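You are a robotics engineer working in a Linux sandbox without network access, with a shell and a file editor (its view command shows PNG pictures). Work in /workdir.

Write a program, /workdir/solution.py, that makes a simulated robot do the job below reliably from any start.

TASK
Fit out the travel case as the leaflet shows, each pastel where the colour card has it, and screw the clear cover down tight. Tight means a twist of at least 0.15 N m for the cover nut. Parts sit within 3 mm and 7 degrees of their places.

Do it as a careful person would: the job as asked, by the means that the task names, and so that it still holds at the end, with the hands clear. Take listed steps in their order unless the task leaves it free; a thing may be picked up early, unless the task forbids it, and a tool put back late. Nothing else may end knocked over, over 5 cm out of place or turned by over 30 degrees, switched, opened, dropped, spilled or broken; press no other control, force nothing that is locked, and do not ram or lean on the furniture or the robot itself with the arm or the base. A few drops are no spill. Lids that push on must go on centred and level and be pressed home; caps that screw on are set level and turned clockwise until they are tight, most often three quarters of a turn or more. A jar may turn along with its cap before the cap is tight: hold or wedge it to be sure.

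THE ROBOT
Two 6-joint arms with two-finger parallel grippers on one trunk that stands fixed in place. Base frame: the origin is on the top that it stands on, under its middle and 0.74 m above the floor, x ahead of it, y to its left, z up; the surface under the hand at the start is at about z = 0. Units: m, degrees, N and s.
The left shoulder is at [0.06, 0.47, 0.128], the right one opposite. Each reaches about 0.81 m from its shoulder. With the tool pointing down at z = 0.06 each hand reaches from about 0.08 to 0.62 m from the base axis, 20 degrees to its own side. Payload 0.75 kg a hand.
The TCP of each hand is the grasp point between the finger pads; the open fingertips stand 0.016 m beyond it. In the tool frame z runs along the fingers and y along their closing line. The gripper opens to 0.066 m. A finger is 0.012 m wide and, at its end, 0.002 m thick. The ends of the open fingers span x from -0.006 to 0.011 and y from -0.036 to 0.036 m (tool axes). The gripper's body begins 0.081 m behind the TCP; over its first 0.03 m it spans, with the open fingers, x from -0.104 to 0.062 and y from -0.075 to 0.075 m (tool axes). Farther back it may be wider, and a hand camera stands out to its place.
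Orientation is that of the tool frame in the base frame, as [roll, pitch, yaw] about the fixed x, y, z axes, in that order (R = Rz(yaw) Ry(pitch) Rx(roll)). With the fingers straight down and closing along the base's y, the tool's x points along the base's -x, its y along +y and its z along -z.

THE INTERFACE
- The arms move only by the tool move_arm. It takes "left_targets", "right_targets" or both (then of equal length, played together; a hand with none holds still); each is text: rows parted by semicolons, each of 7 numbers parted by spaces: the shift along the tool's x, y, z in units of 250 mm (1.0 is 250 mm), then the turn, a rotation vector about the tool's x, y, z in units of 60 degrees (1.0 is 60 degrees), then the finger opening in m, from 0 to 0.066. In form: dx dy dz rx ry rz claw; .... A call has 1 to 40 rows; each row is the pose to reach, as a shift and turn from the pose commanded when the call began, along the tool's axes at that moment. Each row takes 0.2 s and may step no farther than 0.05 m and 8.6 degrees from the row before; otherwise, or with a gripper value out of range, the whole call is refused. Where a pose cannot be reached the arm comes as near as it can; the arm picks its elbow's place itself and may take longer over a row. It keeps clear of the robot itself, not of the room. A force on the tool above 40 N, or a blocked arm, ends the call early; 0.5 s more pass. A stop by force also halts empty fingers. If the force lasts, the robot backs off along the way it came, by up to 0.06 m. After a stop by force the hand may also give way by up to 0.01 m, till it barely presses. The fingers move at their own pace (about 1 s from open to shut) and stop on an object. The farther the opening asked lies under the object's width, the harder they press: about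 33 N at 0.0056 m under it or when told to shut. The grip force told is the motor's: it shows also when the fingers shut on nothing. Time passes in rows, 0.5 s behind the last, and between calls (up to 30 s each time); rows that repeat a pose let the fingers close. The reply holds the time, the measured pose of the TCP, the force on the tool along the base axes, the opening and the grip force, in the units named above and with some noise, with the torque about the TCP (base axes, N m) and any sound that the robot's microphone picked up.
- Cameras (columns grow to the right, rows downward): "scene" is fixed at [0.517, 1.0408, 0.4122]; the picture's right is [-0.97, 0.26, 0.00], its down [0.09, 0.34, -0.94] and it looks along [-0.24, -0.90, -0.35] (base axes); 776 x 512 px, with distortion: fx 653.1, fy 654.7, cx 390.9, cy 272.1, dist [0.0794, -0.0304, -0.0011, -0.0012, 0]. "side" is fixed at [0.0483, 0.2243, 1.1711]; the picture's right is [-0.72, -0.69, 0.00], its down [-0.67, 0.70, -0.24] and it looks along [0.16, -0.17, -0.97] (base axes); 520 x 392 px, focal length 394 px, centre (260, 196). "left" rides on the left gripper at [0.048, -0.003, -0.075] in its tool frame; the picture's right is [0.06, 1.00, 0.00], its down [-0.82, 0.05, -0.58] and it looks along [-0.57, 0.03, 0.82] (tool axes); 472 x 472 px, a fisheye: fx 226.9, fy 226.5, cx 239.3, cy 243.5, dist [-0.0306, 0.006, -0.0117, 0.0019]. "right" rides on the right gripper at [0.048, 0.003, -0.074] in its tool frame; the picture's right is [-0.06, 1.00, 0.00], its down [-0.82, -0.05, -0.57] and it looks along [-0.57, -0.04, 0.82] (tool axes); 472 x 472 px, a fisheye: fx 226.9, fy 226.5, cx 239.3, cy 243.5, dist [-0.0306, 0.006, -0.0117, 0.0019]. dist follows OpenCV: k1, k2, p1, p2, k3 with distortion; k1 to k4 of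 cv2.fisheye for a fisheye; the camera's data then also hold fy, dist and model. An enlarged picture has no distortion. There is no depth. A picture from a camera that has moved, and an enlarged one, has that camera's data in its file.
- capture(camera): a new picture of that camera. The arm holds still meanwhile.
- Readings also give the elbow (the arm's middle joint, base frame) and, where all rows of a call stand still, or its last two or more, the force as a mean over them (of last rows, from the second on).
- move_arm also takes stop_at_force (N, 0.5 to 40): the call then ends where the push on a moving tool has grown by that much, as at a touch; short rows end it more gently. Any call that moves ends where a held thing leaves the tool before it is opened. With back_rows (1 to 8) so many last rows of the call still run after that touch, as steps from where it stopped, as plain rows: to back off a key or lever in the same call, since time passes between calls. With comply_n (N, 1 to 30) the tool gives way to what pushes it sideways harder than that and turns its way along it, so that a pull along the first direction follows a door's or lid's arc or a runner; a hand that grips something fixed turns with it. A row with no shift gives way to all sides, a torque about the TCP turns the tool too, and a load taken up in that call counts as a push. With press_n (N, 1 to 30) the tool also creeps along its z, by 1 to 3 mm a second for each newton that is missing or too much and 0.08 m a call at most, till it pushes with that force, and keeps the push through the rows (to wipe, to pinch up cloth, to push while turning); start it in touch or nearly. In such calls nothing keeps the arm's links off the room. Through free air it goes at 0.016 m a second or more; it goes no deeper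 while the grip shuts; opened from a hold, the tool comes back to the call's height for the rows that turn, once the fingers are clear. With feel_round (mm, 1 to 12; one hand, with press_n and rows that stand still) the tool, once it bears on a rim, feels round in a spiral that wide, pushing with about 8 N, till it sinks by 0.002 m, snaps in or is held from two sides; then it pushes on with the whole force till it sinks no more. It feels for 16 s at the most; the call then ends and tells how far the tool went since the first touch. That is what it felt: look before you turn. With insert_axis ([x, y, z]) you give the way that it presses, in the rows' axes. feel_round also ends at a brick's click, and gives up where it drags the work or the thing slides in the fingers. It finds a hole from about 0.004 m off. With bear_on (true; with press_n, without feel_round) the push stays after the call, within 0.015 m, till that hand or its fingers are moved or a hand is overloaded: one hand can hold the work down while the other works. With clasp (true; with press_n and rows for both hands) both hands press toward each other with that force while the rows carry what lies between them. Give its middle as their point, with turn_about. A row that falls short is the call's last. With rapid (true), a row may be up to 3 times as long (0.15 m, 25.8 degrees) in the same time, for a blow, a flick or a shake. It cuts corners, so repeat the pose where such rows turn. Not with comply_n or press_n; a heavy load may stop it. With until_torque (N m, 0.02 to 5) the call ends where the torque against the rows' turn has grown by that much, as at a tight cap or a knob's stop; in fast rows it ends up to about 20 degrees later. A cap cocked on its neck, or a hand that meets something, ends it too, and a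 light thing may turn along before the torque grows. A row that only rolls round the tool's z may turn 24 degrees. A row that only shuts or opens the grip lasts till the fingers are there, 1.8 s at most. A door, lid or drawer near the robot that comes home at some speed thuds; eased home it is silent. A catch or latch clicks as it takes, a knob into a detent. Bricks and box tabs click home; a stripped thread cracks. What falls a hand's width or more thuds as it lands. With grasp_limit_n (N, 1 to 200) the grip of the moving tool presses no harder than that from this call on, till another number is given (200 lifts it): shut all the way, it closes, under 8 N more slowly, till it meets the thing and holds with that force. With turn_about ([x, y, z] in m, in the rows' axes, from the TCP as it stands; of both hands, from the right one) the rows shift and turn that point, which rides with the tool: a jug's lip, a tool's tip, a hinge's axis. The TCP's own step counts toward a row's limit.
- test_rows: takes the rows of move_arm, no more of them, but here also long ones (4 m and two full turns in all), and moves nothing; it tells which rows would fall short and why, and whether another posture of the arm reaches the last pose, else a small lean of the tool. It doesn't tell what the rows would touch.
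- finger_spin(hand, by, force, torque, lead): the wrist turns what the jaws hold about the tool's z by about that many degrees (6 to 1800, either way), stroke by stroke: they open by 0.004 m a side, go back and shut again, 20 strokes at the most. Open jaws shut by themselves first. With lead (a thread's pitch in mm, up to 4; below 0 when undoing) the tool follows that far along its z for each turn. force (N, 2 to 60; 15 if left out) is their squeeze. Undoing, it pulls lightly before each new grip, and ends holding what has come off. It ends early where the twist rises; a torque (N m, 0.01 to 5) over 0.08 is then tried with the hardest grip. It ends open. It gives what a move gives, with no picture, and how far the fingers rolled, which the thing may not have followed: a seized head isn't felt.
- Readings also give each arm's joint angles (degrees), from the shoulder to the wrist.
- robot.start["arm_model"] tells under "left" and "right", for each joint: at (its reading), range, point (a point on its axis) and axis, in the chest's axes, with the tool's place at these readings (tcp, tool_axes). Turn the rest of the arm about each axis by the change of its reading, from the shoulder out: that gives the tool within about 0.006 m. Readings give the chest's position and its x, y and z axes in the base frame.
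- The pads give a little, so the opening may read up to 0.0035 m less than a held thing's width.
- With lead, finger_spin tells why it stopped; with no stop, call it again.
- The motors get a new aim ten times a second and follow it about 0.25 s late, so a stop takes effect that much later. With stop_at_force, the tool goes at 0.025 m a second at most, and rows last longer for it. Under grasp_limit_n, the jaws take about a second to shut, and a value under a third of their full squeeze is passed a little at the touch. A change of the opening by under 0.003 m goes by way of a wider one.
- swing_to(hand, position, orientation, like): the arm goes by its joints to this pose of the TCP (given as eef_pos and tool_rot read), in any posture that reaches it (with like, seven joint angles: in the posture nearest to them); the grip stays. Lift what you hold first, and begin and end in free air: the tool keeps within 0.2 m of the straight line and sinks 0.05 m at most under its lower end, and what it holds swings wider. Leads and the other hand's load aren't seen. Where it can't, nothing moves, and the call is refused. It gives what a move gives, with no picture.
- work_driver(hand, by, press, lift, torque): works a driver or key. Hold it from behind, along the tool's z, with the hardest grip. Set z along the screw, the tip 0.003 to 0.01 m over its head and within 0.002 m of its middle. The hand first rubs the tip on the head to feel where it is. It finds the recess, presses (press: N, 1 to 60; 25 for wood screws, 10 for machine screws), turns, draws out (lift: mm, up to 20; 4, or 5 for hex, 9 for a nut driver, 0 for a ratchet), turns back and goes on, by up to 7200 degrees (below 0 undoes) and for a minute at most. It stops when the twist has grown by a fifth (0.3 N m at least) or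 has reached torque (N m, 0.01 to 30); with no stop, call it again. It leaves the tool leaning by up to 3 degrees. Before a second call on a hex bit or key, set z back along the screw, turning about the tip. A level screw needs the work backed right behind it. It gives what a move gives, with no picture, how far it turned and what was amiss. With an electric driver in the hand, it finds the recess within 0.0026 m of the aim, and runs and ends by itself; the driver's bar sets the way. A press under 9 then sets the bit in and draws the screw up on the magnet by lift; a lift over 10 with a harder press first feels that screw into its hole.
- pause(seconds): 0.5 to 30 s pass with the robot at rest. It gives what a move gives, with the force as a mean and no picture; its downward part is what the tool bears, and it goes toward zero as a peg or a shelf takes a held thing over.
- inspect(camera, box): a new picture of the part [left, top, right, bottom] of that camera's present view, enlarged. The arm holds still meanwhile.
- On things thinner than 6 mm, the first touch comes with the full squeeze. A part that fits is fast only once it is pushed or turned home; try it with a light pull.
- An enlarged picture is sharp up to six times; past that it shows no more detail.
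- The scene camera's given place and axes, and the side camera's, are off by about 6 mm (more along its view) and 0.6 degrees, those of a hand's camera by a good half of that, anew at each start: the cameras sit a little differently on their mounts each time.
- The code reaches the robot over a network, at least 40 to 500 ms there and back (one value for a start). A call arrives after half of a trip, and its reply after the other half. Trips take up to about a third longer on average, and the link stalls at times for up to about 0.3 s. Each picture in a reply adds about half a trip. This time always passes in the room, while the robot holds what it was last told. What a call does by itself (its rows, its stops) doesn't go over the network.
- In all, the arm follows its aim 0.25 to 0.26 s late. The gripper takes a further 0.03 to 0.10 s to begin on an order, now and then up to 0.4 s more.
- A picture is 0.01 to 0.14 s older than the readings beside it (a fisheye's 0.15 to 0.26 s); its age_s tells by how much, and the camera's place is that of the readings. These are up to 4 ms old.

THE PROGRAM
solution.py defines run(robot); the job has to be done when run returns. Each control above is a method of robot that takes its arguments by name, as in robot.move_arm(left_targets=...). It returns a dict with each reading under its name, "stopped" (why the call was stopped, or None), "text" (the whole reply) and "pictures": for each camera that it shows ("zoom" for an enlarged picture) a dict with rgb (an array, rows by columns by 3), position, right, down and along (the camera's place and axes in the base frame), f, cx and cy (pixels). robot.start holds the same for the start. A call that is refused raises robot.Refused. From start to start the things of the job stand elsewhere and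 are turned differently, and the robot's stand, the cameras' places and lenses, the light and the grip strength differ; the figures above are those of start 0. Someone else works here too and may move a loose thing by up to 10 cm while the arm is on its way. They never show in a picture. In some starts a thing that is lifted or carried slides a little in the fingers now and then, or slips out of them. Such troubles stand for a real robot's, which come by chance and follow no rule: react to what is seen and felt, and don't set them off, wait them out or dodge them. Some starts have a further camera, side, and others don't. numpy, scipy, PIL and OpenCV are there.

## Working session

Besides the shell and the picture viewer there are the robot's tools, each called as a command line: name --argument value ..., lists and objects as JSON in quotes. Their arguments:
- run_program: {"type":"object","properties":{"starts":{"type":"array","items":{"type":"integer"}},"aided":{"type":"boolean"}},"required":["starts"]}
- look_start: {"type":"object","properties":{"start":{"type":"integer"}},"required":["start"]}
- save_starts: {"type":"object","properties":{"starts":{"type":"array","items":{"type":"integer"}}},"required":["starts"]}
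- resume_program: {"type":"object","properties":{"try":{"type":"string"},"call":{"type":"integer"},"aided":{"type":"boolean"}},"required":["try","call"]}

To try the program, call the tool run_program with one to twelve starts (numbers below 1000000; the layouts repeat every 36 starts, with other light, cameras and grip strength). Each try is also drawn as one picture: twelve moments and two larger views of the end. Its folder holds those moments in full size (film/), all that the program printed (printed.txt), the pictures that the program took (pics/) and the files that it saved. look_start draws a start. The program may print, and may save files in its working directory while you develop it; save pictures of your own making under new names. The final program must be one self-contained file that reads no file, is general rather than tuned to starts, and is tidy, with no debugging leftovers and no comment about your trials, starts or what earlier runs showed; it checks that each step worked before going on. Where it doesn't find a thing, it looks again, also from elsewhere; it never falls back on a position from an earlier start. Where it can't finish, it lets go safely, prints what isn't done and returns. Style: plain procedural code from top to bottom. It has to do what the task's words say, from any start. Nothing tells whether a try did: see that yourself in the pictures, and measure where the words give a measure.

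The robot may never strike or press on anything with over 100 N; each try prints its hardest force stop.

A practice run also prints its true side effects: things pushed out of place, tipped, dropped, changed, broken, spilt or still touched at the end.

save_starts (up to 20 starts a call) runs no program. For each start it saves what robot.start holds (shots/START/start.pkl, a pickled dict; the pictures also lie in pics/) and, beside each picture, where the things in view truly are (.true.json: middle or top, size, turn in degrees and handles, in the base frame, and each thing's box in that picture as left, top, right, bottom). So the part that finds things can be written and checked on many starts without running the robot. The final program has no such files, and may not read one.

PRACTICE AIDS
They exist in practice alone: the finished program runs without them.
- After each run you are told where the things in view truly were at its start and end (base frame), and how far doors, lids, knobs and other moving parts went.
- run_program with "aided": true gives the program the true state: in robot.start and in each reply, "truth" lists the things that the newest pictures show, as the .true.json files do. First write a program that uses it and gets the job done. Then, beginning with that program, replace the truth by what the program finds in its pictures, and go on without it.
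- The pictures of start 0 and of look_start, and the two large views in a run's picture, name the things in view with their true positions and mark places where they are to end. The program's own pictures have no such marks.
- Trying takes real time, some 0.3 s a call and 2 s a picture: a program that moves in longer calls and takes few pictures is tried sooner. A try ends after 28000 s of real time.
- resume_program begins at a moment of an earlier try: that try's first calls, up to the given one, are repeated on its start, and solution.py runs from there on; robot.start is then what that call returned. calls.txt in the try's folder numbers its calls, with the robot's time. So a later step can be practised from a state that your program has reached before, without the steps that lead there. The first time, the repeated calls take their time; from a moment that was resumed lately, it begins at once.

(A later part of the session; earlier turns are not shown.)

View /workdir/v/a.png

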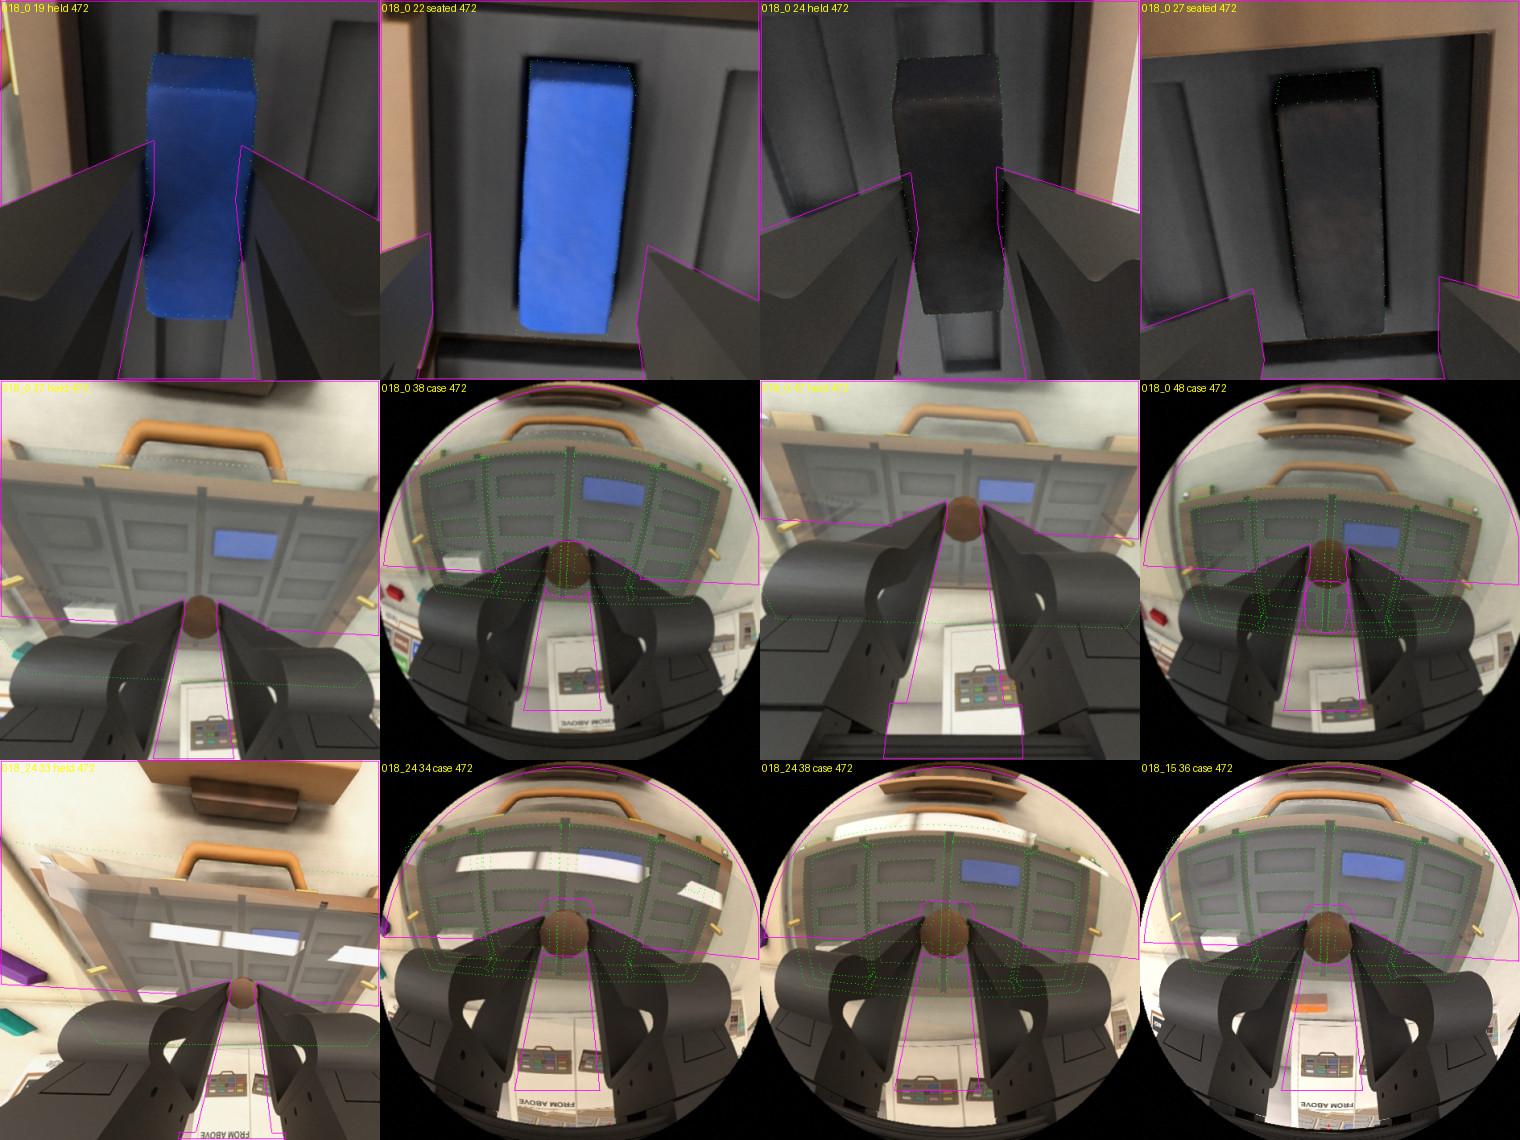

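View /workdir/runs/018_start15/film.png

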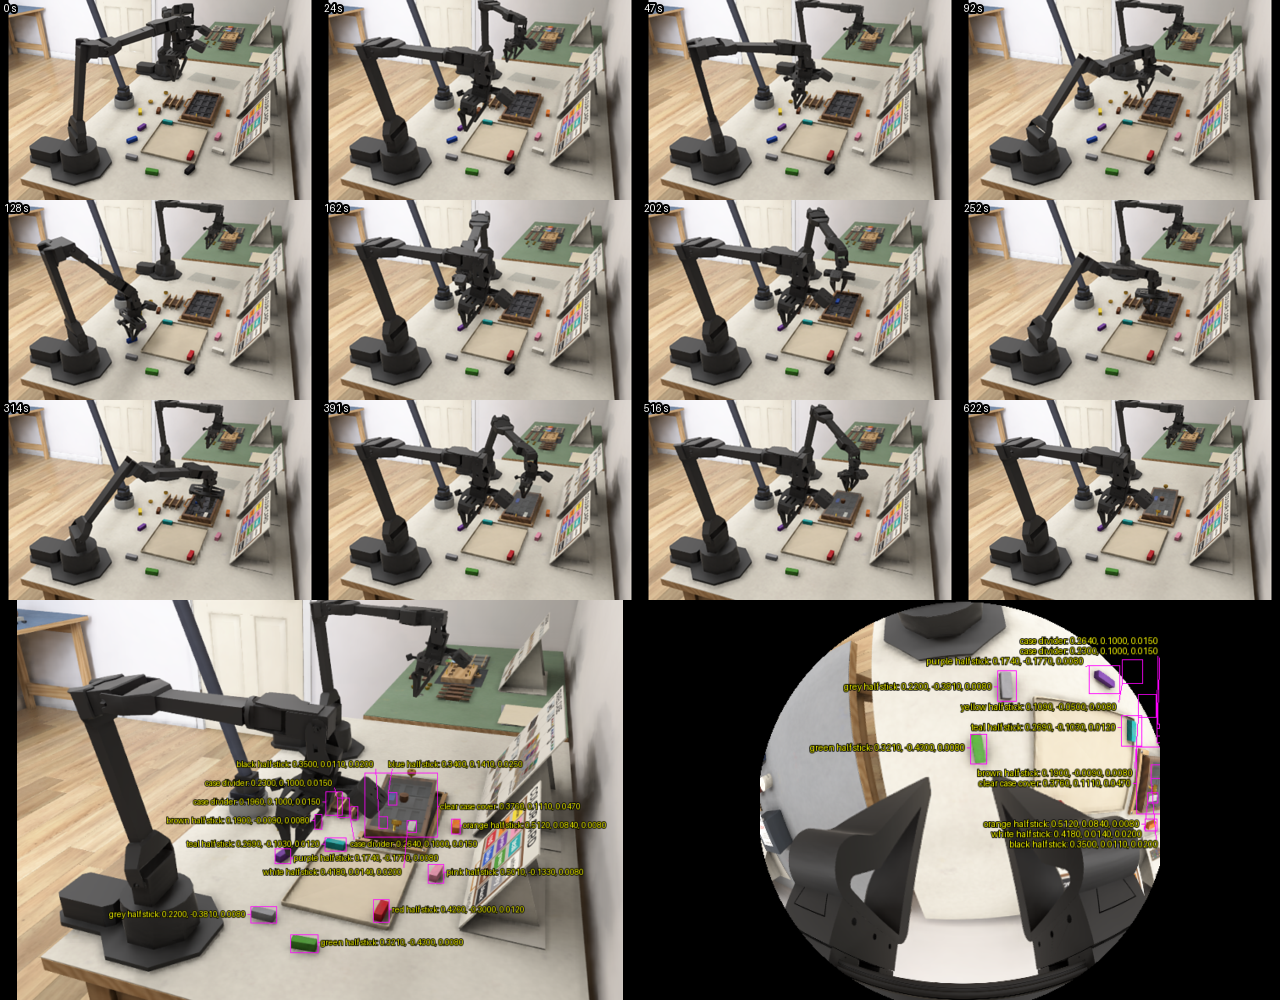

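```bash
cd /workdir && ls && wc -l src/*.py && cat build.sh exp.py dev.py sd.sh
```

```text
CO.pkl
FI.pkl
TR.pkl
V3.pkl
W.pkl
WW.pkl
build.sh
dev.py
devlib.py
exp.py
exphead.py
fing.py
kin.py
lib.py
mont.py
mounts.pkl
old
pics
plot.py
runs
sd.sh
sf.py
shots
solution.py
src
start0
t1.py
t2.py
t3.py
t4.py
t5.py
t6.py
v
vis0.py
   20 src/00_head.py
   61 src/10_geometry.py
   51 src/20_arm.py
  122 src/30_motion.py
  139 src/40_vision.py
  105 src/50_shapes.py
   93 src/55_calibration.py
  226 src/60_find.py
  153 src/70_plan.py
   71 src/75_survey.py
  103 src/80_handle.py
   90 src/90_job.py
 1234 total
#!/bin/bash
# build.sh dev [exp.py] | final
cd /workdir
join(){ for f in "$@"; do cat $f; echo; echo; done; }
if [ "$1" = final ]; then join src/*.py | grep -v '#D$' | python3 -c "import sys;print(sys.stdin.read().rstrip())" > solution.py
else (join src/*.py $2; cat dev.py) > solution.py; fi
python3 -c "import ast;ast.parse(open('/workdir/solution.py').read())" && wc -l solution.py
_lp=list_places
def list_places():
    P=_lp();return [P[i] for i in (6,12,14,15,16,17)]
_ts0=take_stock
def take_stock(world,views):
    td=world['to do'];world['to do']=[p for p in _lp() if p['name'] not in world['fitted']];_ts0(world,views);world['to do']=td


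import pickle, time, traceback
LOG=[];TXT=[];FITS=[];KEEP={}
np.set_printoptions(precision=2,suppress=True,linewidth=200)
U=np.array([1e3]*3+[180/np.pi]*3)
def dbg(*a): TXT.append('%d '%(len(LOG)-1)+' '.join(str(x) for x in a))
def dbg_fit(name,views,shape,fit,expected):
    dbg('fit#%d'%len(FITS),name,fit['count'],round(fit['share'],2),untwist(inv(expected)@fit['pose'])*U)
    v=views[-1]
    FITS.append((name,{k:x for k,x in v.items() if k in('rgb','f','fy','cx','cy','dist','model','camera','tool')},np.packbits(v['free']>0),apply(fit['pose'],shape(eye_in(v,fit['pose']))[:,:3]).astype(np.float32),fit['pose']))
class Spy:
    def __init__(s,r): s.r=r;s.start=r.start;s.Refused=r.Refused;LOG.append(('start',{},r.start))
    def __getattr__(s,n):
        def f(**k):
            try: x=getattr(s.r,n)(**k)
            except s.Refused as e: LOG.append((n,k,str(e)));dbg('REFUSED',n,e);raise
            LOG.append((n,k,x))
            if x.get('stopped'): dbg('STOPPED',x['stopped'])
            for a in x:
                if 'sound' in a or 'hear' in a: dbg('SOUND',a,x[a])
            return x
        return f
_run=run
_ts=take_stock
def slim(v): return {**{k:x for k,x in v.items() if k not in('image','free','field','arm')},'hand':v['arm']['name']}
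def take_stock(world,views):
    import copy
    KEEP.setdefault('stock',[]).append((copy.deepcopy({**world,'arms':[{**a,'robot':None} for a in world['arms']]}),[slim(v) for v in views]));_ts(world,views)
def run(robot):
    t=time.time()
    try: _run(Spy(robot))
    except Exception: dbg(traceback.format_exc());raise
    finally:
        dbg('real time',round(time.time()-t),'cpu',round(time.process_time()))
        pickle.dump(LOG,open('log.pkl','wb'));pickle.dump((FITS,KEEP),open('fits.pkl','wb'));open('dbg.txt','w').write('\n'.join(TXT)+'\n')
#!/bin/bash
# sd.sh run from to
awk -v a=$2 -v b=$3 '$1+0>=a && $1+0<=b' /workdir/runs/$1/dbg.txt | tr -s ' ' | cut -c1-170
```

```bash
cd /workdir && cat src/00_head.py src/10_geometry.py src/20_arm.py src/30_motion.py
```

```text
"""Fit out the travel case: three dividers, twelve pastels, the clear cover and its two nuts.

The hand cameras find everything by fitting the edges of known shapes. Each arm is calibrated against the case, and
each part is lined up with its place in a picture that shows both. Lengths are in m, poses are 4 x 4 matrices.
"""
import itertools

import cv2
import numpy as np
from numpy.linalg import inv, norm
from scipy import ndimage
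from scipy.optimize import least_squares, linear_sum_assignment, minimize
from scipy.spatial.transform import Rotation

MM = 0.001
DEG = np.pi / 180


class Trouble(Exception):
    """A step did not work as planned."""
# ---------------------------------------------------------------- geometry

def shift(x=0.0, y=0.0, z=0.0):
    pose = np.eye(4)
    pose[:3, 3] = x, y, z
    return pose


def turn(axis, angle):
    """A turn about the x, y or z axis, in radians."""
    i, j = {"x": (1, 2), "y": (2, 0), "z": (0, 1)}[axis]
    pose = np.eye(4)
    pose[i, i] = pose[j, j] = np.cos(angle)
    pose[j, i] = np.sin(angle)
    pose[i, j] = -pose[j, i]
    return pose


def flat(x, y, z=0.0, yaw=0.0):
    return shift(x, y, z) @ turn("z", yaw)


def down(x, y, z, yaw=0.0, lean=0.0):
    """A tool pose with the fingers down. The camera looks toward yaw, and lean tips the fingers that way too."""
    return flat(x, y, z, yaw) @ turn("y", np.pi - lean)


def twist(six):
    pose = shift(*six[:3])
    pose[:3, :3] = cv2.Rodrigues(np.array(six[3:6], float))[0]
    return pose


def untwist(pose):
    return np.r_[pose[:3, 3], Rotation.from_matrix(pose[:3, :3]).as_rotvec()]


def apply(pose, points):
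    return np.asarray(points) @ pose[:3, :3].T + pose[:3, 3]


def yaw_of(pose):
    return np.arctan2(pose[1, 0], pose[0, 0])


def level(pose, z):
    return flat(pose[0, 3], pose[1, 3], z, yaw_of(pose))


def wrap(angle, period=2 * np.pi):
    return (angle + period / 2) % period - period / 2


def apart(a, b):
    """The level distance between two poses."""
    return norm(a[:2, 3] - b[:2, 3])


def spread(millimetres, degrees):
    """How uncertain a pose is along and about its three axes."""
    return np.r_[np.ones(3) * millimetres * MM, np.ones(3) * degrees * DEG]
# ---------------------------------------------------------------- the arm as a model
# Joints, in radians: waist, shoulder (from upright), elbow, forearm roll, wrist pitch, tool roll.

UPPER_ARM, FOREARM, HAND = 0.3059, 0.3, 0.19975


def tool_pose(arm, q):
    return (shift(*arm["shoulder"]) @ turn("z", q[0]) @ turn("y", q[1]) @ shift(z=UPPER_ARM) @ turn("y", q[2])
            @ shift(z=FOREARM) @ turn("z", q[3]) @ turn("y", q[4]) @ turn("z", q[5]) @ shift(z=HAND))


def joints(arm, pose):
    x, y, z = pose[:3, 3] - HAND * pose[:3, 2] - arm["shoulder"]
    elbow = np.arccos(np.clip((x * x + y * y + z * z - UPPER_ARM ** 2 - FOREARM ** 2) / (2 * UPPER_ARM * FOREARM), -1, 1))
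    waist = np.arctan2(y, x)
    shoulder = np.arctan2(np.hypot(x, y), z) - np.arctan2(FOREARM * np.sin(elbow), UPPER_ARM + FOREARM * np.cos(elbow))
    wrist = turn("y", -shoulder - elbow) @ turn("z", -waist) @ pose
    return np.array([waist, shoulder, elbow, np.arctan2(wrist[1, 2], wrist[0, 2]),
                     np.arccos(np.clip(wrist[2, 2], -1, 1)), np.arctan2(wrist[2, 1], -wrist[2, 0])])


def loads(q):
    """The weight on each joint, as a share of that with the arm stretched out."""
    upper, fore, hand = np.sin([q[1], q[1] + q[2], q[1] + q[2] + q[4]])
    return np.array([0, 0.55 * upper + 0.38 * fore + 0.07 * hand, 0.85 * fore + 0.15 * hand, 0, hand, 0])


def true_pose(arm, reading):
    """Where the tool really is when the motors read this pose."""
    q = joints(arm, reading)
    errors = arm["errors"]
    return shift(*errors[12:15]) @ tool_pose(arm, q + errors[:6] + errors[6:12] * loads(q))


def reading_for(arm, pose):
    """What the motors read when the tool really is at this pose."""
    errors = arm["errors"]
    q = joints(arm, shift(*-errors[12:15]) @ pose) - errors[:6]
    return tool_pose(arm, q - errors[6:12] * loads(q))


def camera_mount(arm):
    return twist(arm["errors"][15:]) @ arm["mount"]


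def new_arm(name, robot=None):
    """Its errors are six joint offsets, six bends under load, the shift of its base and six of the camera's mount."""
    side = 1 if name == "left" else -1
    return {"name": name, "side": side, "shoulder": np.array([0.06, 0.47 * side, 0.128]), "errors": np.zeros(21),
            "mount": flat(48 * MM, -3 * MM * side, -74.7 * MM, (90 - 3.43 * side) * DEG) @ turn("x", -35.1 * DEG),
            "sightings": [], "slack": np.zeros(6), "robot": robot, "opening": OPEN, "load": None, "in step": False}
# ---------------------------------------------------------------- moving

OPEN = 0.066
SAG = np.array([0, 1.65, 0.65, 0, 0, 0]) * DEG
STICTION = np.array([0.27, 0.55, 0.38, 0.05, 0.07, 0.27]) * DEG


def note(arm, reply):
    name = arm["name"]
    arm["reading"] = shift(*reply[name + "_eef_pos"])
    arm["reading"][:3, :3] = Rotation.from_euler("xyz", reply[name + "_tool_rot"], degrees=True).as_matrix()
    arm["width"] = reply[name + "_grip_width"]
    arm["push"] = reply.get(name + "_mean force", reply[name + "_force"])[2]
    return reply


def tool_of(arm):
    return true_pose(arm, arm["reading"])


def slack_after(arm, command):
    """How far each joint trails through its stiction, once this command has followed the present one."""
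    return np.clip(arm["slack"] + joints(arm, command) - joints(arm, arm["command"]), -STICTION, STICTION)


def send(arm, commands, **options):
    """Play commanded poses. After an early stop the command is known only roughly, till the arm is synchronised."""
    for first in range(0, len(commands), 40):
        part = commands[first:first + 40]
        rows = [[*untwist(inv(arm["command"]) @ pose) / spread(250, 60), arm["opening"]] for pose in part]
        targets = {arm["name"] + "_targets": ";".join(" ".join(f"{value:.6f}" for value in row) for row in rows)}
        reply = note(arm, arm["robot"].move_arm(**targets, **options))
        for pose in part:
            arm["slack"], arm["command"] = slack_after(arm, pose), pose
        if reply["stopped"]:
            arm["command"], arm["in step"] = command_for(arm, tool_of(arm)), False
            raise Trouble(reply["stopped"])
    return reply


def command_for(arm, pose):
    """The command that brings the tool down to this pose."""
    q = joints(arm, reading_for(arm, pose))
    return tool_pose(arm, q - SAG * loads(q) + STICTION * [0, 1, 1, 0, 0, 0])


def swing(arm, pose):
    """Give the arm an absolute command, which the rows that follow build on."""
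    command = command_for(arm, pose)
    angles = Rotation.from_matrix(command[:3, :3]).as_euler("xyz", degrees=True)
    reply = note(arm, arm["robot"].swing_to(hand=arm["name"], position=command[:3, 3].tolist(), orientation=angles.tolist()))
    arm["command"], arm["in step"] = command, not reply["stopped"]


def paced(path, step, degrees=7.0):
    """Poses along a path, a function on 0 to 1, that lie at most a step apart."""
    for count in itertools.count(1):
        poses = [path(k / count) for k in range(count + 1)]
        moves = (untwist(inv(a) @ b) for a, b in zip(poses, poses[1:]))
        if all(norm(move[:3]) <= step and norm(move[3:]) <= degrees * DEG for move in moves):
            return poses[1:]


def straight(start, end, step, degrees=7.0):
    move = untwist(inv(start) @ end)
    return paced(lambda share: start @ twist(move * share), step, degrees)


def by_joints(arm, start, end, step):
    first, last = joints(arm, start), joints(arm, end)
    return paced(lambda share: tool_pose(arm, first + (last - first) * share), step)


def glide(arm, pose, step=0.012):
    command = command_for(arm, pose)
    send(arm, straight(arm["command"], command, step) + [command] * 2)


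def nudge(arm, move, yaw=0.0):
    """Shift and turn the tool by a little, with a command that first takes up the stiction of each joint."""
    command = arm["command"]
    offset = joints(arm, arm["reading"]) - joints(arm, command) + arm["slack"]
    for _ in range(60):
        reached = tool_pose(arm, joints(arm, command) + offset - slack_after(arm, command))
        command = shift(*0.4 * (move - (reached - arm["reading"])[:3, 3])) @ command
        if yaw:
            command = command @ turn("z", -0.4 * (yaw - yaw_of(reached @ inv(arm["reading"]))))
    send(arm, straight(arm["command"], command, 4 * MM) + [command] * 2)


def set_fingers(arm, opening, squeeze=200):
    arm["opening"] = opening
    send(arm, [arm["command"]] * 4, grasp_limit_n=squeeze)


def lower(arm, held, goal, entry, play):
    """Lower what the tool holds (a pose in its frame) to the goal in short steps, steering all the way, till it is there
    or bears on something. For the last stretch, the entry, it has only so much play. Gives the height that is left."""
    free_push, wiggles = None, 0
    for _ in range(50):
        part = tool_of(arm) @ held
        off, yaw = (goal - part)[:3, 3], yaw_of(goal @ inv(part))
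        above_entry = -off[2] - entry
        dbg("  lower", off / MM, round(yaw / DEG, 2), arm["push"], round(above_entry / MM, 1))  #D
        if free_push is None or above_entry > 1.5 * MM:
            free_push = np.clip(arm["push"], 1.5, 6)
        if off[2] > -0.15 * play:
            break
        if arm["push"] > free_push + 2.5:
            if off[2] > -2 * MM or norm(off[:2]) < 0.3 * MM or wiggles == 2 or arm["push"] > 14:
                break
            wiggles += 1
            nudge(arm, np.r_[off[:2], 0])
            continue
        drop = min(max(1.5 * MM, play, 0.4 * above_entry), 0.5 * MM - off[2])
        if -0.5 * MM < above_entry < 2.5 * MM and norm(off[:2]) > 0.7 * play:
            drop = 0.5 * MM
        elif above_entry < -2 * MM:
            drop = min(4 * MM, max(1.2 * MM, -0.6 * off[2]))
        gain = 0.8 if norm(off[:2]) > 1.2 * MM else 0.55
        nudge(arm, np.r_[gain * off[:2], -drop], 0.7 * yaw if abs(yaw) > 0.25 * DEG and above_entry > 0 else 0)
    return -off[2]
```

```bash
cd /workdir && cat src/40_vision.py src/50_shapes.py src/55_calibration.py
```

```text
# ---------------------------------------------------------------- fitting known shapes to pictures
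# A view is a picture with its lens, its camera pose and, as "free", each pixel's distance from what hides the scene.
# Edges are rows of a point and its direction. Boxes are rows of x, x, y, y, z, z and a number for the material.

def project(view, points):
    """The pixels of points in the base frame."""
    x, y, z = np.moveaxis(apply(inv(view["camera"]), points), -1, 0)
    if view.get("model") == "fisheye":
        radius = np.hypot(x, y) + 1e-12
        angle = np.minimum(np.arctan2(radius, z), 1.45)
        scale = angle * np.polyval([*view["dist"][::-1], 1], angle ** 2) / radius
    else:
        scale = 1 / np.maximum(z, 1e-3)
    return np.stack([view["f"] * x * scale + view["cx"], view.get("fy", view["f"]) * y * scale + view["cy"]], -1) - 0.5


def sample(image, pixels, method=cv2.INTER_LINEAR):
    grid = np.float32(pixels).reshape(len(pixels), -1, 2)
    return cv2.remap(image, grid, None, method).reshape(pixels.shape[:-1] + image.shape[2:])


def masked(view, bodies):
    """The view without what lies behind these convex bodies, each given by points on its edges."""
    free = np.uint8(view["free"] > 0)
    for points in bodies:
        pixels = project(view, points)
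        cv2.fillConvexPoly(free, cv2.convexHull(np.int32(np.clip(pixels, -2e4, 2e4).round())), 0)
    return {**view, "free": cv2.distanceTransform(free, cv2.DIST_L2, 3)}


def line_edges(start, end, count):
    along = np.subtract(end, start)
    points = start + along * ((np.arange(count) + 0.5) / count)[:, None]
    return np.c_[points, np.tile(along / norm(along), (count, 1))]


def ring_edges(radius, z, count):
    angle = np.arange(count) * 2 * np.pi / count
    return np.c_[radius * np.cos(angle), radius * np.sin(angle), z + 0 * angle, -np.sin(angle), np.cos(angle), 0 * angle]


def box_edges(boxes, step):
    """The ridges of a body built of boxes, and the seams between its materials, lifted just off the surface."""
    low, high, material = boxes[:, 0:6:2], boxes[:, 1:6:2], boxes[:, 6]
    found = []
    for box, axis, first, second in itertools.product(boxes[material > 0], range(3), (0, 1), (0, 1)):
        start, end = (box[np.roll([side, first, second], axis) + [0, 2, 4]] for side in (0, 1))
        edges = line_edges(start, end, max(1, round(norm(end - start) / step)))
        around = np.roll([[0, 1, 1], [0, 1, -1], [0, -1, -1], [0, -1, 1]], axis, 1) * 1e-6
        probes = edges[:, None, None, :3] + around[:, None]
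        inside = ((probes > low) & (probes < high)).all(3)
        solid = inside.any(2)
        kinds = np.ma.array(material[inside.argmax(2)], mask=~solid)
        keep = (solid.sum(1) == 1) | (solid.sum(1) < 4) & np.ma.filled(kinds.min(1) != kinds.max(1), False)
        edges[:, :3] += ~solid @ around
        found.append(edges[keep])
    return np.concatenate(found)


def unhidden(edges, boxes, eye):
    points = edges[:, None, :3]
    ray = eye - points + 1e-12
    near, far = (boxes[:, 0:6:2] - points) / ray, (boxes[:, 1:6:2] - points) / ray
    enter, leave = np.minimum(near, far).max(2), np.maximum(near, far).min(2)
    return edges[~((enter < leave) & (leave > 0) & (enter < 1)).any(1)]


def eye_in(view, pose):
    return (inv(pose) @ view["camera"])[:3, 3]


def edge_profiles(view, edges, pose, reach):
    """For each edge point in sight, the colour gradient across the edge at every half pixel within reach, and
    how far the edge moves across itself as the pose changes."""
    pixels = project(view, apply(pose, edges[:, :3]))
    seen = sample(view["free"], pixels) > 2.5
    if seen.sum() < 6:
        return np.zeros((0, 4 * reach + 1, 3)), np.zeros((0, 6)), seen & False
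    points, along, pixels = edges[seen, :3], edges[seen, 3:], pixels[seen]
    moved = (project(view, apply(pose, points[:, None] + 1e-5 * np.eye(3))) - pixels[:, None]) / 1e-5
    tangent = np.einsum("nk,nkj->nj", along, moved)
    tangent /= norm(tangent, axis=1)[:, None] + 1e-9
    normal = tangent[:, ::-1] * [-1, 1]
    by_shift = np.einsum("nkj,nj->nk", moved, normal)
    across = pixels[:, None] + normal[:, None] * np.arange(-reach - 0.5, reach + 0.6, 0.5)[:, None]
    colours = sum(sample(view["image"], across + side * tangent[:, None], cv2.INTER_CUBIC) for side in (-1.2, 0, 1.2)) / 3
    gradient = (colours[:, 2:] - colours[:, :-2]) * (sample(view["free"], across)[:, 1:-1, None] > 1.5)
    return gradient, np.c_[by_shift, np.cross(points, by_shift)], seen


def search_pose(views, shape, pose, doubt, reach):
    """The pose, within about the doubt, that lays most edges of the shape on edges of the pictures."""
    profiles = [edge_profiles(view, shape(eye_in(view, pose)), pose, reach)[:2] for view in views]
    gradient, jacobian = (np.concatenate(part) for part in zip(*profiles))
    if not len(gradient):
        return pose
    skip = len(gradient) // 500 + 1
    strength, jacobian = norm(gradient[::skip], axis=2), jacobian[::skip] * doubt * 2
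    strength = np.sqrt(strength + 4)
    strength -= strength.mean(1)[:, None]
    random = np.random.default_rng(0)
    stiffness = jacobian.T @ jacobian / len(jacobian)
    best = np.zeros((1, 6))
    for width in np.geomspace(1.5 * reach, 1, 6):
        scatter = inv(np.eye(6) + stiffness / width ** 2 * 3)
        tries = np.r_[best, best[random.integers(len(best), size=1200)] + random.multivariate_normal(np.zeros(6), scatter, 1200)]
        smooth = np.pad(ndimage.gaussian_filter1d(strength, width / 3, axis=1, mode="constant"), ((0, 0), (1, 1)))
        index = np.clip(np.rint(tries @ jacobian.T).astype(int) + 2 * reach + 1, 0, 4 * reach + 2)
        score = smooth[np.arange(len(smooth)), index].mean(1) - 0.01 * (tries ** 2).sum(1)
        best = tries[np.argsort(-score)[:40]]
    return pose @ twist(best[0] * doubt)


def fit_pose(views, shape, expected, doubt, searches=(), reaches=(3, 2, 2)):
    """Fit a shape, a function from the eye's place to the edges seen from there. Gives the pose, its covariance, the
    number of edge points in sight and the share of them that the pictures confirm."""
    pose = expected
    for reach in searches:
        pose = search_pose(views, shape, pose, doubt, reach)
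    shapes = [shape(eye_in(view, pose)) for view in views]
    for reach in reaches:
        profiles = [edge_profiles(view, edges, pose, reach)[:2] for view, edges in zip(views, shapes)]
        gradient, jacobian = (np.concatenate(part) for part in zip(*profiles))
        strength = norm(gradient, axis=2)
        before, here, after = strength[:, :-2], strength[:, 1:-1], strength[:, 2:]
        places = np.arange(-reach + 0.5, reach, 0.5)
        peaks = here * (here > before) * (here >= after)
        pick = np.arange(len(peaks)), (peaks * np.exp(-(places / reach) ** 2)).argmax(1)
        offset = (places + 0.25 * (before - after) / np.minimum(before - 2 * here + after, -1e-6))[pick]
        trust = np.clip((peaks[pick] - 1.5) / 8, 0, 1)
        offset = np.where(trust > 0, offset, reach)
        strayed, step = untwist(inv(expected) @ pose), np.zeros(6)
        for _ in range(6):
            weight = trust / (1 + ((offset - jacobian @ step) / (reach / 4)) ** 2)
            covariance = inv(jacobian.T @ (jacobian * weight[:, None]) + np.diag(doubt ** -2))
            step = covariance @ (jacobian.T @ (weight * offset) - strayed / doubt ** 2)
        pose = pose @ twist(step)
    confirmed = (abs(offset - jacobian @ step) < 0.7) * np.minimum(4 * trust, 1)
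    return {"pose": pose, "covariance": covariance, "count": len(offset), "share": confirmed.sum() / max(len(offset), 1)}
# ---------------------------------------------------------------- the shapes of the things, each about its foot's middle

BAY_Y = np.array([99.15, 33.05, -33.05, -99.15]) * MM
ROW_X = np.array([-34, 0, 34]) * MM
SLOT_Y = np.array([66.15, 0, -66.15]) * MM
STUD_Y = np.array([138.5, -138.5]) * MM
SLOT_FLOOR, POCKET_FLOOR, FOAM_TOP, CASE_TOP, STUD_TOP = np.array([7, 10, 16, 30, 47]) * MM

TRAY_FLOOR, RACK_FLOOR = 4 * MM, 4 * MM
SIZE = {kind: np.array(size) * MM for kind, size in {
    "pastel": (44.4, 16.4, 16.6), "divider": (126, 5, 22.6), "nut": (22.8, 22.8, 14.5), "knob": (22, 22, 22),
    "cover": (295, 137, 3), "tray": (212, 248, 12), "rack": (70, 88, 12)}.items()}


def boxes_mm(*rows):
    return np.array([[*sorted(row[0:2]), *sorted(row[2:4]), *row[4:]] for row in rows], float) * np.r_[[MM] * 6, 1]


def build_case():
    table, wood, foam, cradle = range(4)
    rows = [(-999, 999, -999, 999, -10, 0, table), (-68.5, 68.5, -147.5, 147.5, 0, 7, wood),
            (69.8, 81.6, -148.8, 148.8, 0, 10, cradle)]
    walls = (129.5, 69.25, 63.05, 3.1, -3.1, -63.05, -69.25, -129.5)
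    ribs = (-59.5, -43.7, -24.3, -9.7, 9.7, 24.3, 43.7, 59.5)
    for side in (1, -1):
        rows += [(-68.5, 68.5, 129.5 * side, 147.5 * side, 7, 30, wood), (63.6 * side, 68.5 * side, -129.5, 129.5, 7, 30, wood),
                 (-81.6, 81.6, 148.8 * side, 160.8 * side, 0, 10, cradle), (-81.6, -69.8, 119 * side, 148.8 * side, 0, 10, cradle)]
        rows += [(59.5 * side, 63.6 * side, *walls[k:k + 2], 7, 30, wood) for k in (0, 2, 4, 6)]
    for y, left, right in zip(BAY_Y / MM, walls[::2], walls[1::2]):
        rows += [(-59.5, 59.5, left, y + 23.7, 7, 16, foam), (-59.5, 59.5, y - 23.7, right, 7, 16, foam),
                 (-59.5, 59.5, y - 23.7, y + 23.7, 7, 10, foam)]
        rows += [(*ribs[k:k + 2], y - 23.7, y + 23.7, 10, 16, foam) for k in (0, 2, 4, 6)]
    return boxes_mm(*rows)


CASE_BOXES = build_case()
CASE_EDGES = box_edges(CASE_BOXES, 4 * MM)
CASE_FITTINGS = boxes_mm((-105, -68.6, -62, 62, 0, 22, 0), (-3, 3, 135.5, 141.5, 30.1, 47, 0), (-3, 3, -141.5, -135.5, 30.1, 47, 0))
TRAY_BOXES = boxes_mm((-103.5, 103.5, -121.5, 121.5, 0, 4, 1), *[
    row for side in (1, -1) for row in ((103.5 * side, 106 * side, -124, 124, 0, 12, 1), (-103.5, 103.5, 121.5 * side, 124 * side, 0, 12, 1))])
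ROBOT_BOXES = boxes_mm((-55, 55, -55, 55, 0, 80, 1), (-200, 30, -30, 30, 0, 900, 1), *[
    row for y in (470, -470) for row in ((-40, 160, y - 100, y + 100, 0, 12, 1), (-150, 130, y - 70, y + 70, 0, 170, 1))])
HAND_POINTS = box_edges(boxes_mm((-35, 35, -76, 76, -130, -78, 1), (-118, -35, -28, 28, -135, -80, 1),
                                 (35, 66, -25, 25, -120, -62, 1), (-35, 35, -35, 35, -235, -130, 1)), 25 * MM)[:, :3]


def finger_points(opening, side, *points):
    return (np.array(points) * MM + [0, opening / 2, 0]) * [1, side, 1]


def finger_edges(opening):
    """The outline of both fingers as the hand camera sees it, in the tool's frame."""
    lines = (((9.37, 0.23, 14.6), (15.4, 13.4, -15.4), 30), ((8, 0, 15.8), (0, 0, 15.8), 8),
             ((-1.75, 0.08, 14.6), (-16.8, 4.26, -27.4), 40))
    return np.concatenate([line_edges(*finger_points(opening, side, start, end), count)[1:]
                           for side in (1, -1) for start, end, count in lines])


def finger_bodies(opening):
    """Convex pieces that cover the fingers in the hand camera's picture, in the tool's frame."""
    pieces = (((9.4, 0, 16), (-2, 0, 16), (-29, 6, -63), (17, 16, -21), (-29, 40, -63)),
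              ((18, 9, -26), (18, 120, -26), (-30, 120, -90), (-30, 6, -90)))
    return [finger_points(opening, side, *piece) for side in (1, -1) for piece in pieces]


def hand_points(opening):
    """Points on the outside of the hand and its wedge-shaped fingers, in the tool's frame."""
    wedge = [(3.8 + edge * min(5.6 + 0.4 * back, 28), outer * (1.3 + 0.46 * back), 16 - back)
             for back in (0, 3, 7, 13, 22, 36, 60) for edge in (-1, -0.3, 0.3, 1) for outer in (0, 1)]
    return np.concatenate([HAND_POINTS] + [finger_points(opening, side, *wedge) for side in (1, -1)])


def case_shape(world):
    """The case's edges, less those behind the parts that are already in it."""
    boxes = np.concatenate([CASE_BOXES, CASE_FITTINGS, *world["fitted"].values()])
    return lambda eye: unhidden(CASE_EDGES, boxes, eye)


def solid(kind):
    length, width, height = SIZE[kind] / MM
    return boxes_mm((-length / 2, length / 2, -width / 2, width / 2, 0, height, 1))


def block_shape(kind, step):
    edges = box_edges(solid(kind), step)
    return lambda eye: unhidden(edges, solid(kind), eye)


def round_shape(kind, foot, hole=None):
    """An upright cylinder whose side begins at the height of its foot."""
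    radius, top = SIZE[kind][0] / 2, SIZE[kind][2]

    def edges(eye):
        low = ring_edges(radius, foot, 40)
        parts = [ring_edges(radius, top, 40), low[low[:, :2] @ eye[:2] > radius ** 2]]
        if norm(eye[:2]) > 2 * radius:
            for angle in np.arctan2(eye[1], eye[0]) + np.arccos(radius / norm(eye[:2])) * np.array([1, -1]):
                parts.append(line_edges(*apply(turn("z", angle), [[radius, 0, foot], [radius, 0, top]]), 4))
        return np.concatenate(parts + ([ring_edges(hole, top, 14)] if hole else []))

    return edges


SHAPE = {"pastel": block_shape("pastel", 2.5 * MM), "divider": block_shape("divider", 2 * MM),
         "cover": block_shape("cover", 3 * MM), "nut": round_shape("nut", 4.5 * MM, 3.3 * MM), "knob": round_shape("knob", 3 * MM)}
# ---------------------------------------------------------------- views and calibration

def posed(view):
    """The view with its camera placed by the arm's present calibration, and with the fingers masked."""
    arm = view["arm"]
    tool = true_pose(arm, view["reading"])
    view = {**view, "tool": tool, "camera": tool @ camera_mount(arm) @ view["aim"], "free": view["field"]}
    return masked(view, [apply(tool, body) for body in finger_bodies(view["opening"])])


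def new_view(arm, picture, aim=np.eye(4)):
    rgb = np.ascontiguousarray(picture["rgb"])
    rows, columns = np.indices(rgb.shape[:2])
    field = np.pad(np.ones_like(rows)[1:-1, 1:-1], 1) > 0
    if picture.get("model") == "fisheye":
        field &= (np.hypot(columns - picture["cx"], rows - picture["cy"]) < 1.04 * picture["f"]) & (rows < 0.87 * len(rgb))
    return posed({**picture, "rgb": rgb, "image": cv2.GaussianBlur(np.float32(rgb), (0, 0), 0.6), "field": field,
                  "arm": arm, "reading": arm["reading"], "opening": arm["width"], "aim": aim})


def look(arm):
    return new_view(arm, arm["robot"].capture(camera=arm["name"])["pictures"][arm["name"]])


def look_closely(view, point, radius):
    """An enlarged view of what lies within the radius of a point, while the arm still stands as for the view."""
    arm, size = view["arm"], len(view["rgb"])
    half = int(np.clip(view["f"] * radius / norm(point - view["camera"][:3, 3]), 30, 150))
    x, y = (int(value) for value in np.clip(project(view, point), half, size - 1 - half))
    picture = arm["robot"].inspect(camera=arm["name"], box=[x - half, y - half, x + half, y + half])["pictures"]["zoom"]
    wide, narrow = (Rotation.from_matrix(np.c_[shot["right"], shot["down"], shot["along"]]) for shot in (view, picture))
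    return new_view(arm, picture, twist([0, 0, 0, *(wide.inv() * narrow).as_rotvec()]))


def from_above(view, xs, ys, z):
    """The picture laid out on a level grid (rows along x, columns along y), and where it shows the grid."""
    points = np.stack(np.broadcast_arrays(xs[:, None], ys[None], z), -1)
    pixels = project(view, points)
    return sample(view["image"], pixels), sample(view["free"], pixels) > 2


def calibrate_mount(arm, views):
    """Find where the camera sits on the hand, from the outline of the open fingers."""
    view = {**views[0], "image": np.mean([view["image"] for view in views], 0), "camera": arm["mount"], "free": views[0]["field"]}
    fit = fit_pose([masked(view, [])], lambda eye: finger_edges(view["opening"]), np.eye(4), spread(4, 0.4), (30, 8))
    arm["mount"] = inv(fit["pose"]) @ arm["mount"]


def rough_case(view):
    """How well, and at which pose, the view shows something as dark and as large as the case."""
    step = 5 * MM
    xs, ys = np.arange(0, 0.75, step), np.arange(-0.5, 0.6, step)
    image, seen = from_above(view, xs, ys, 20 * MM)
    blue, seen = image[..., 2], np.float32(seen)
    dark = np.float32(np.clip(5 - 9 * blue / np.percentile(blue[seen > 0], 60), -1, 1)) * seen
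    grid = np.stack(np.meshgrid(*[np.arange(-40, 41) * step] * 2, [0], indexing="ij"), -1)[:, :, 0]
    found = []
    for yaw in np.arange(-30, 31, 3) * DEG:
        outside = (abs(apply(turn("z", -yaw), grid)) - [0.074, 0.153, 1]).max(2)
        template = np.float32((outside < 0.025) * np.where(outside < 0, 1, -1.5))
        score = cv2.filter2D(dark, -1, template, borderType=cv2.BORDER_CONSTANT) / abs(template).sum()
        i, j = np.unravel_index(score.argmax(), score.shape)
        found.append((score[i, j], flat(xs[i], ys[j], 0, yaw)))
    return max(found, key=lambda entry: entry[0])


def sight_case(world, view, expected, doubt, searches):
    """The pose at which the view shows the case, or None. A sighting is kept for the calibration."""
    fit = fit_pose([view], case_shape(world), expected, doubt, searches)
    dbg_fit("case", [view], case_shape(world), fit, expected)  #D
    if fit["count"] < 250 or fit["share"] < 0.68:
        return None
    weight = np.linalg.cholesky(inv(16 * fit["covariance"] + np.diag(spread(0.3, 0.06) ** 2))).T
    view["arm"]["sightings"].append((view["reading"], inv(view["camera"] @ inv(view["aim"])) @ fit["pose"], weight))
    return fit["pose"]


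def calibrate(world):
    """Fit the errors of both arms and the pose of the case to all sightings."""
    arms = world["arms"]
    usual = np.r_[np.array([0.7, 0.7, 0.7, 1.5, 1.5, 3, 0, 0.4, 0.6, 0, 0.5, 0]) * DEG, spread(0.7, 0)[:3], spread([0.25, 0.15, 0.4], 0.25)]

    def misfit(values):
        world["case"] = flat(values[0], values[1], 0, values[2])
        parts = [values[3:]]
        for arm, errors in zip(arms, values[3:].reshape(2, -1)):
            arm["errors"] = errors * usual
            parts += [weight @ untwist(inv(world["case"]) @ true_pose(arm, reading) @ camera_mount(arm) @ seen)
                      for reading, seen, weight in arm["sightings"]]
        return np.concatenate(parts)

    first = np.r_[world["case"][:2, 3], yaw_of(world["case"]), np.ravel([arm["errors"] / (usual + 1e-12) for arm in arms])]
    misfit(least_squares(misfit, first, loss="soft_l1", f_scale=2, x_scale="jac", max_nfev=30, ftol=1e-4).x)
```

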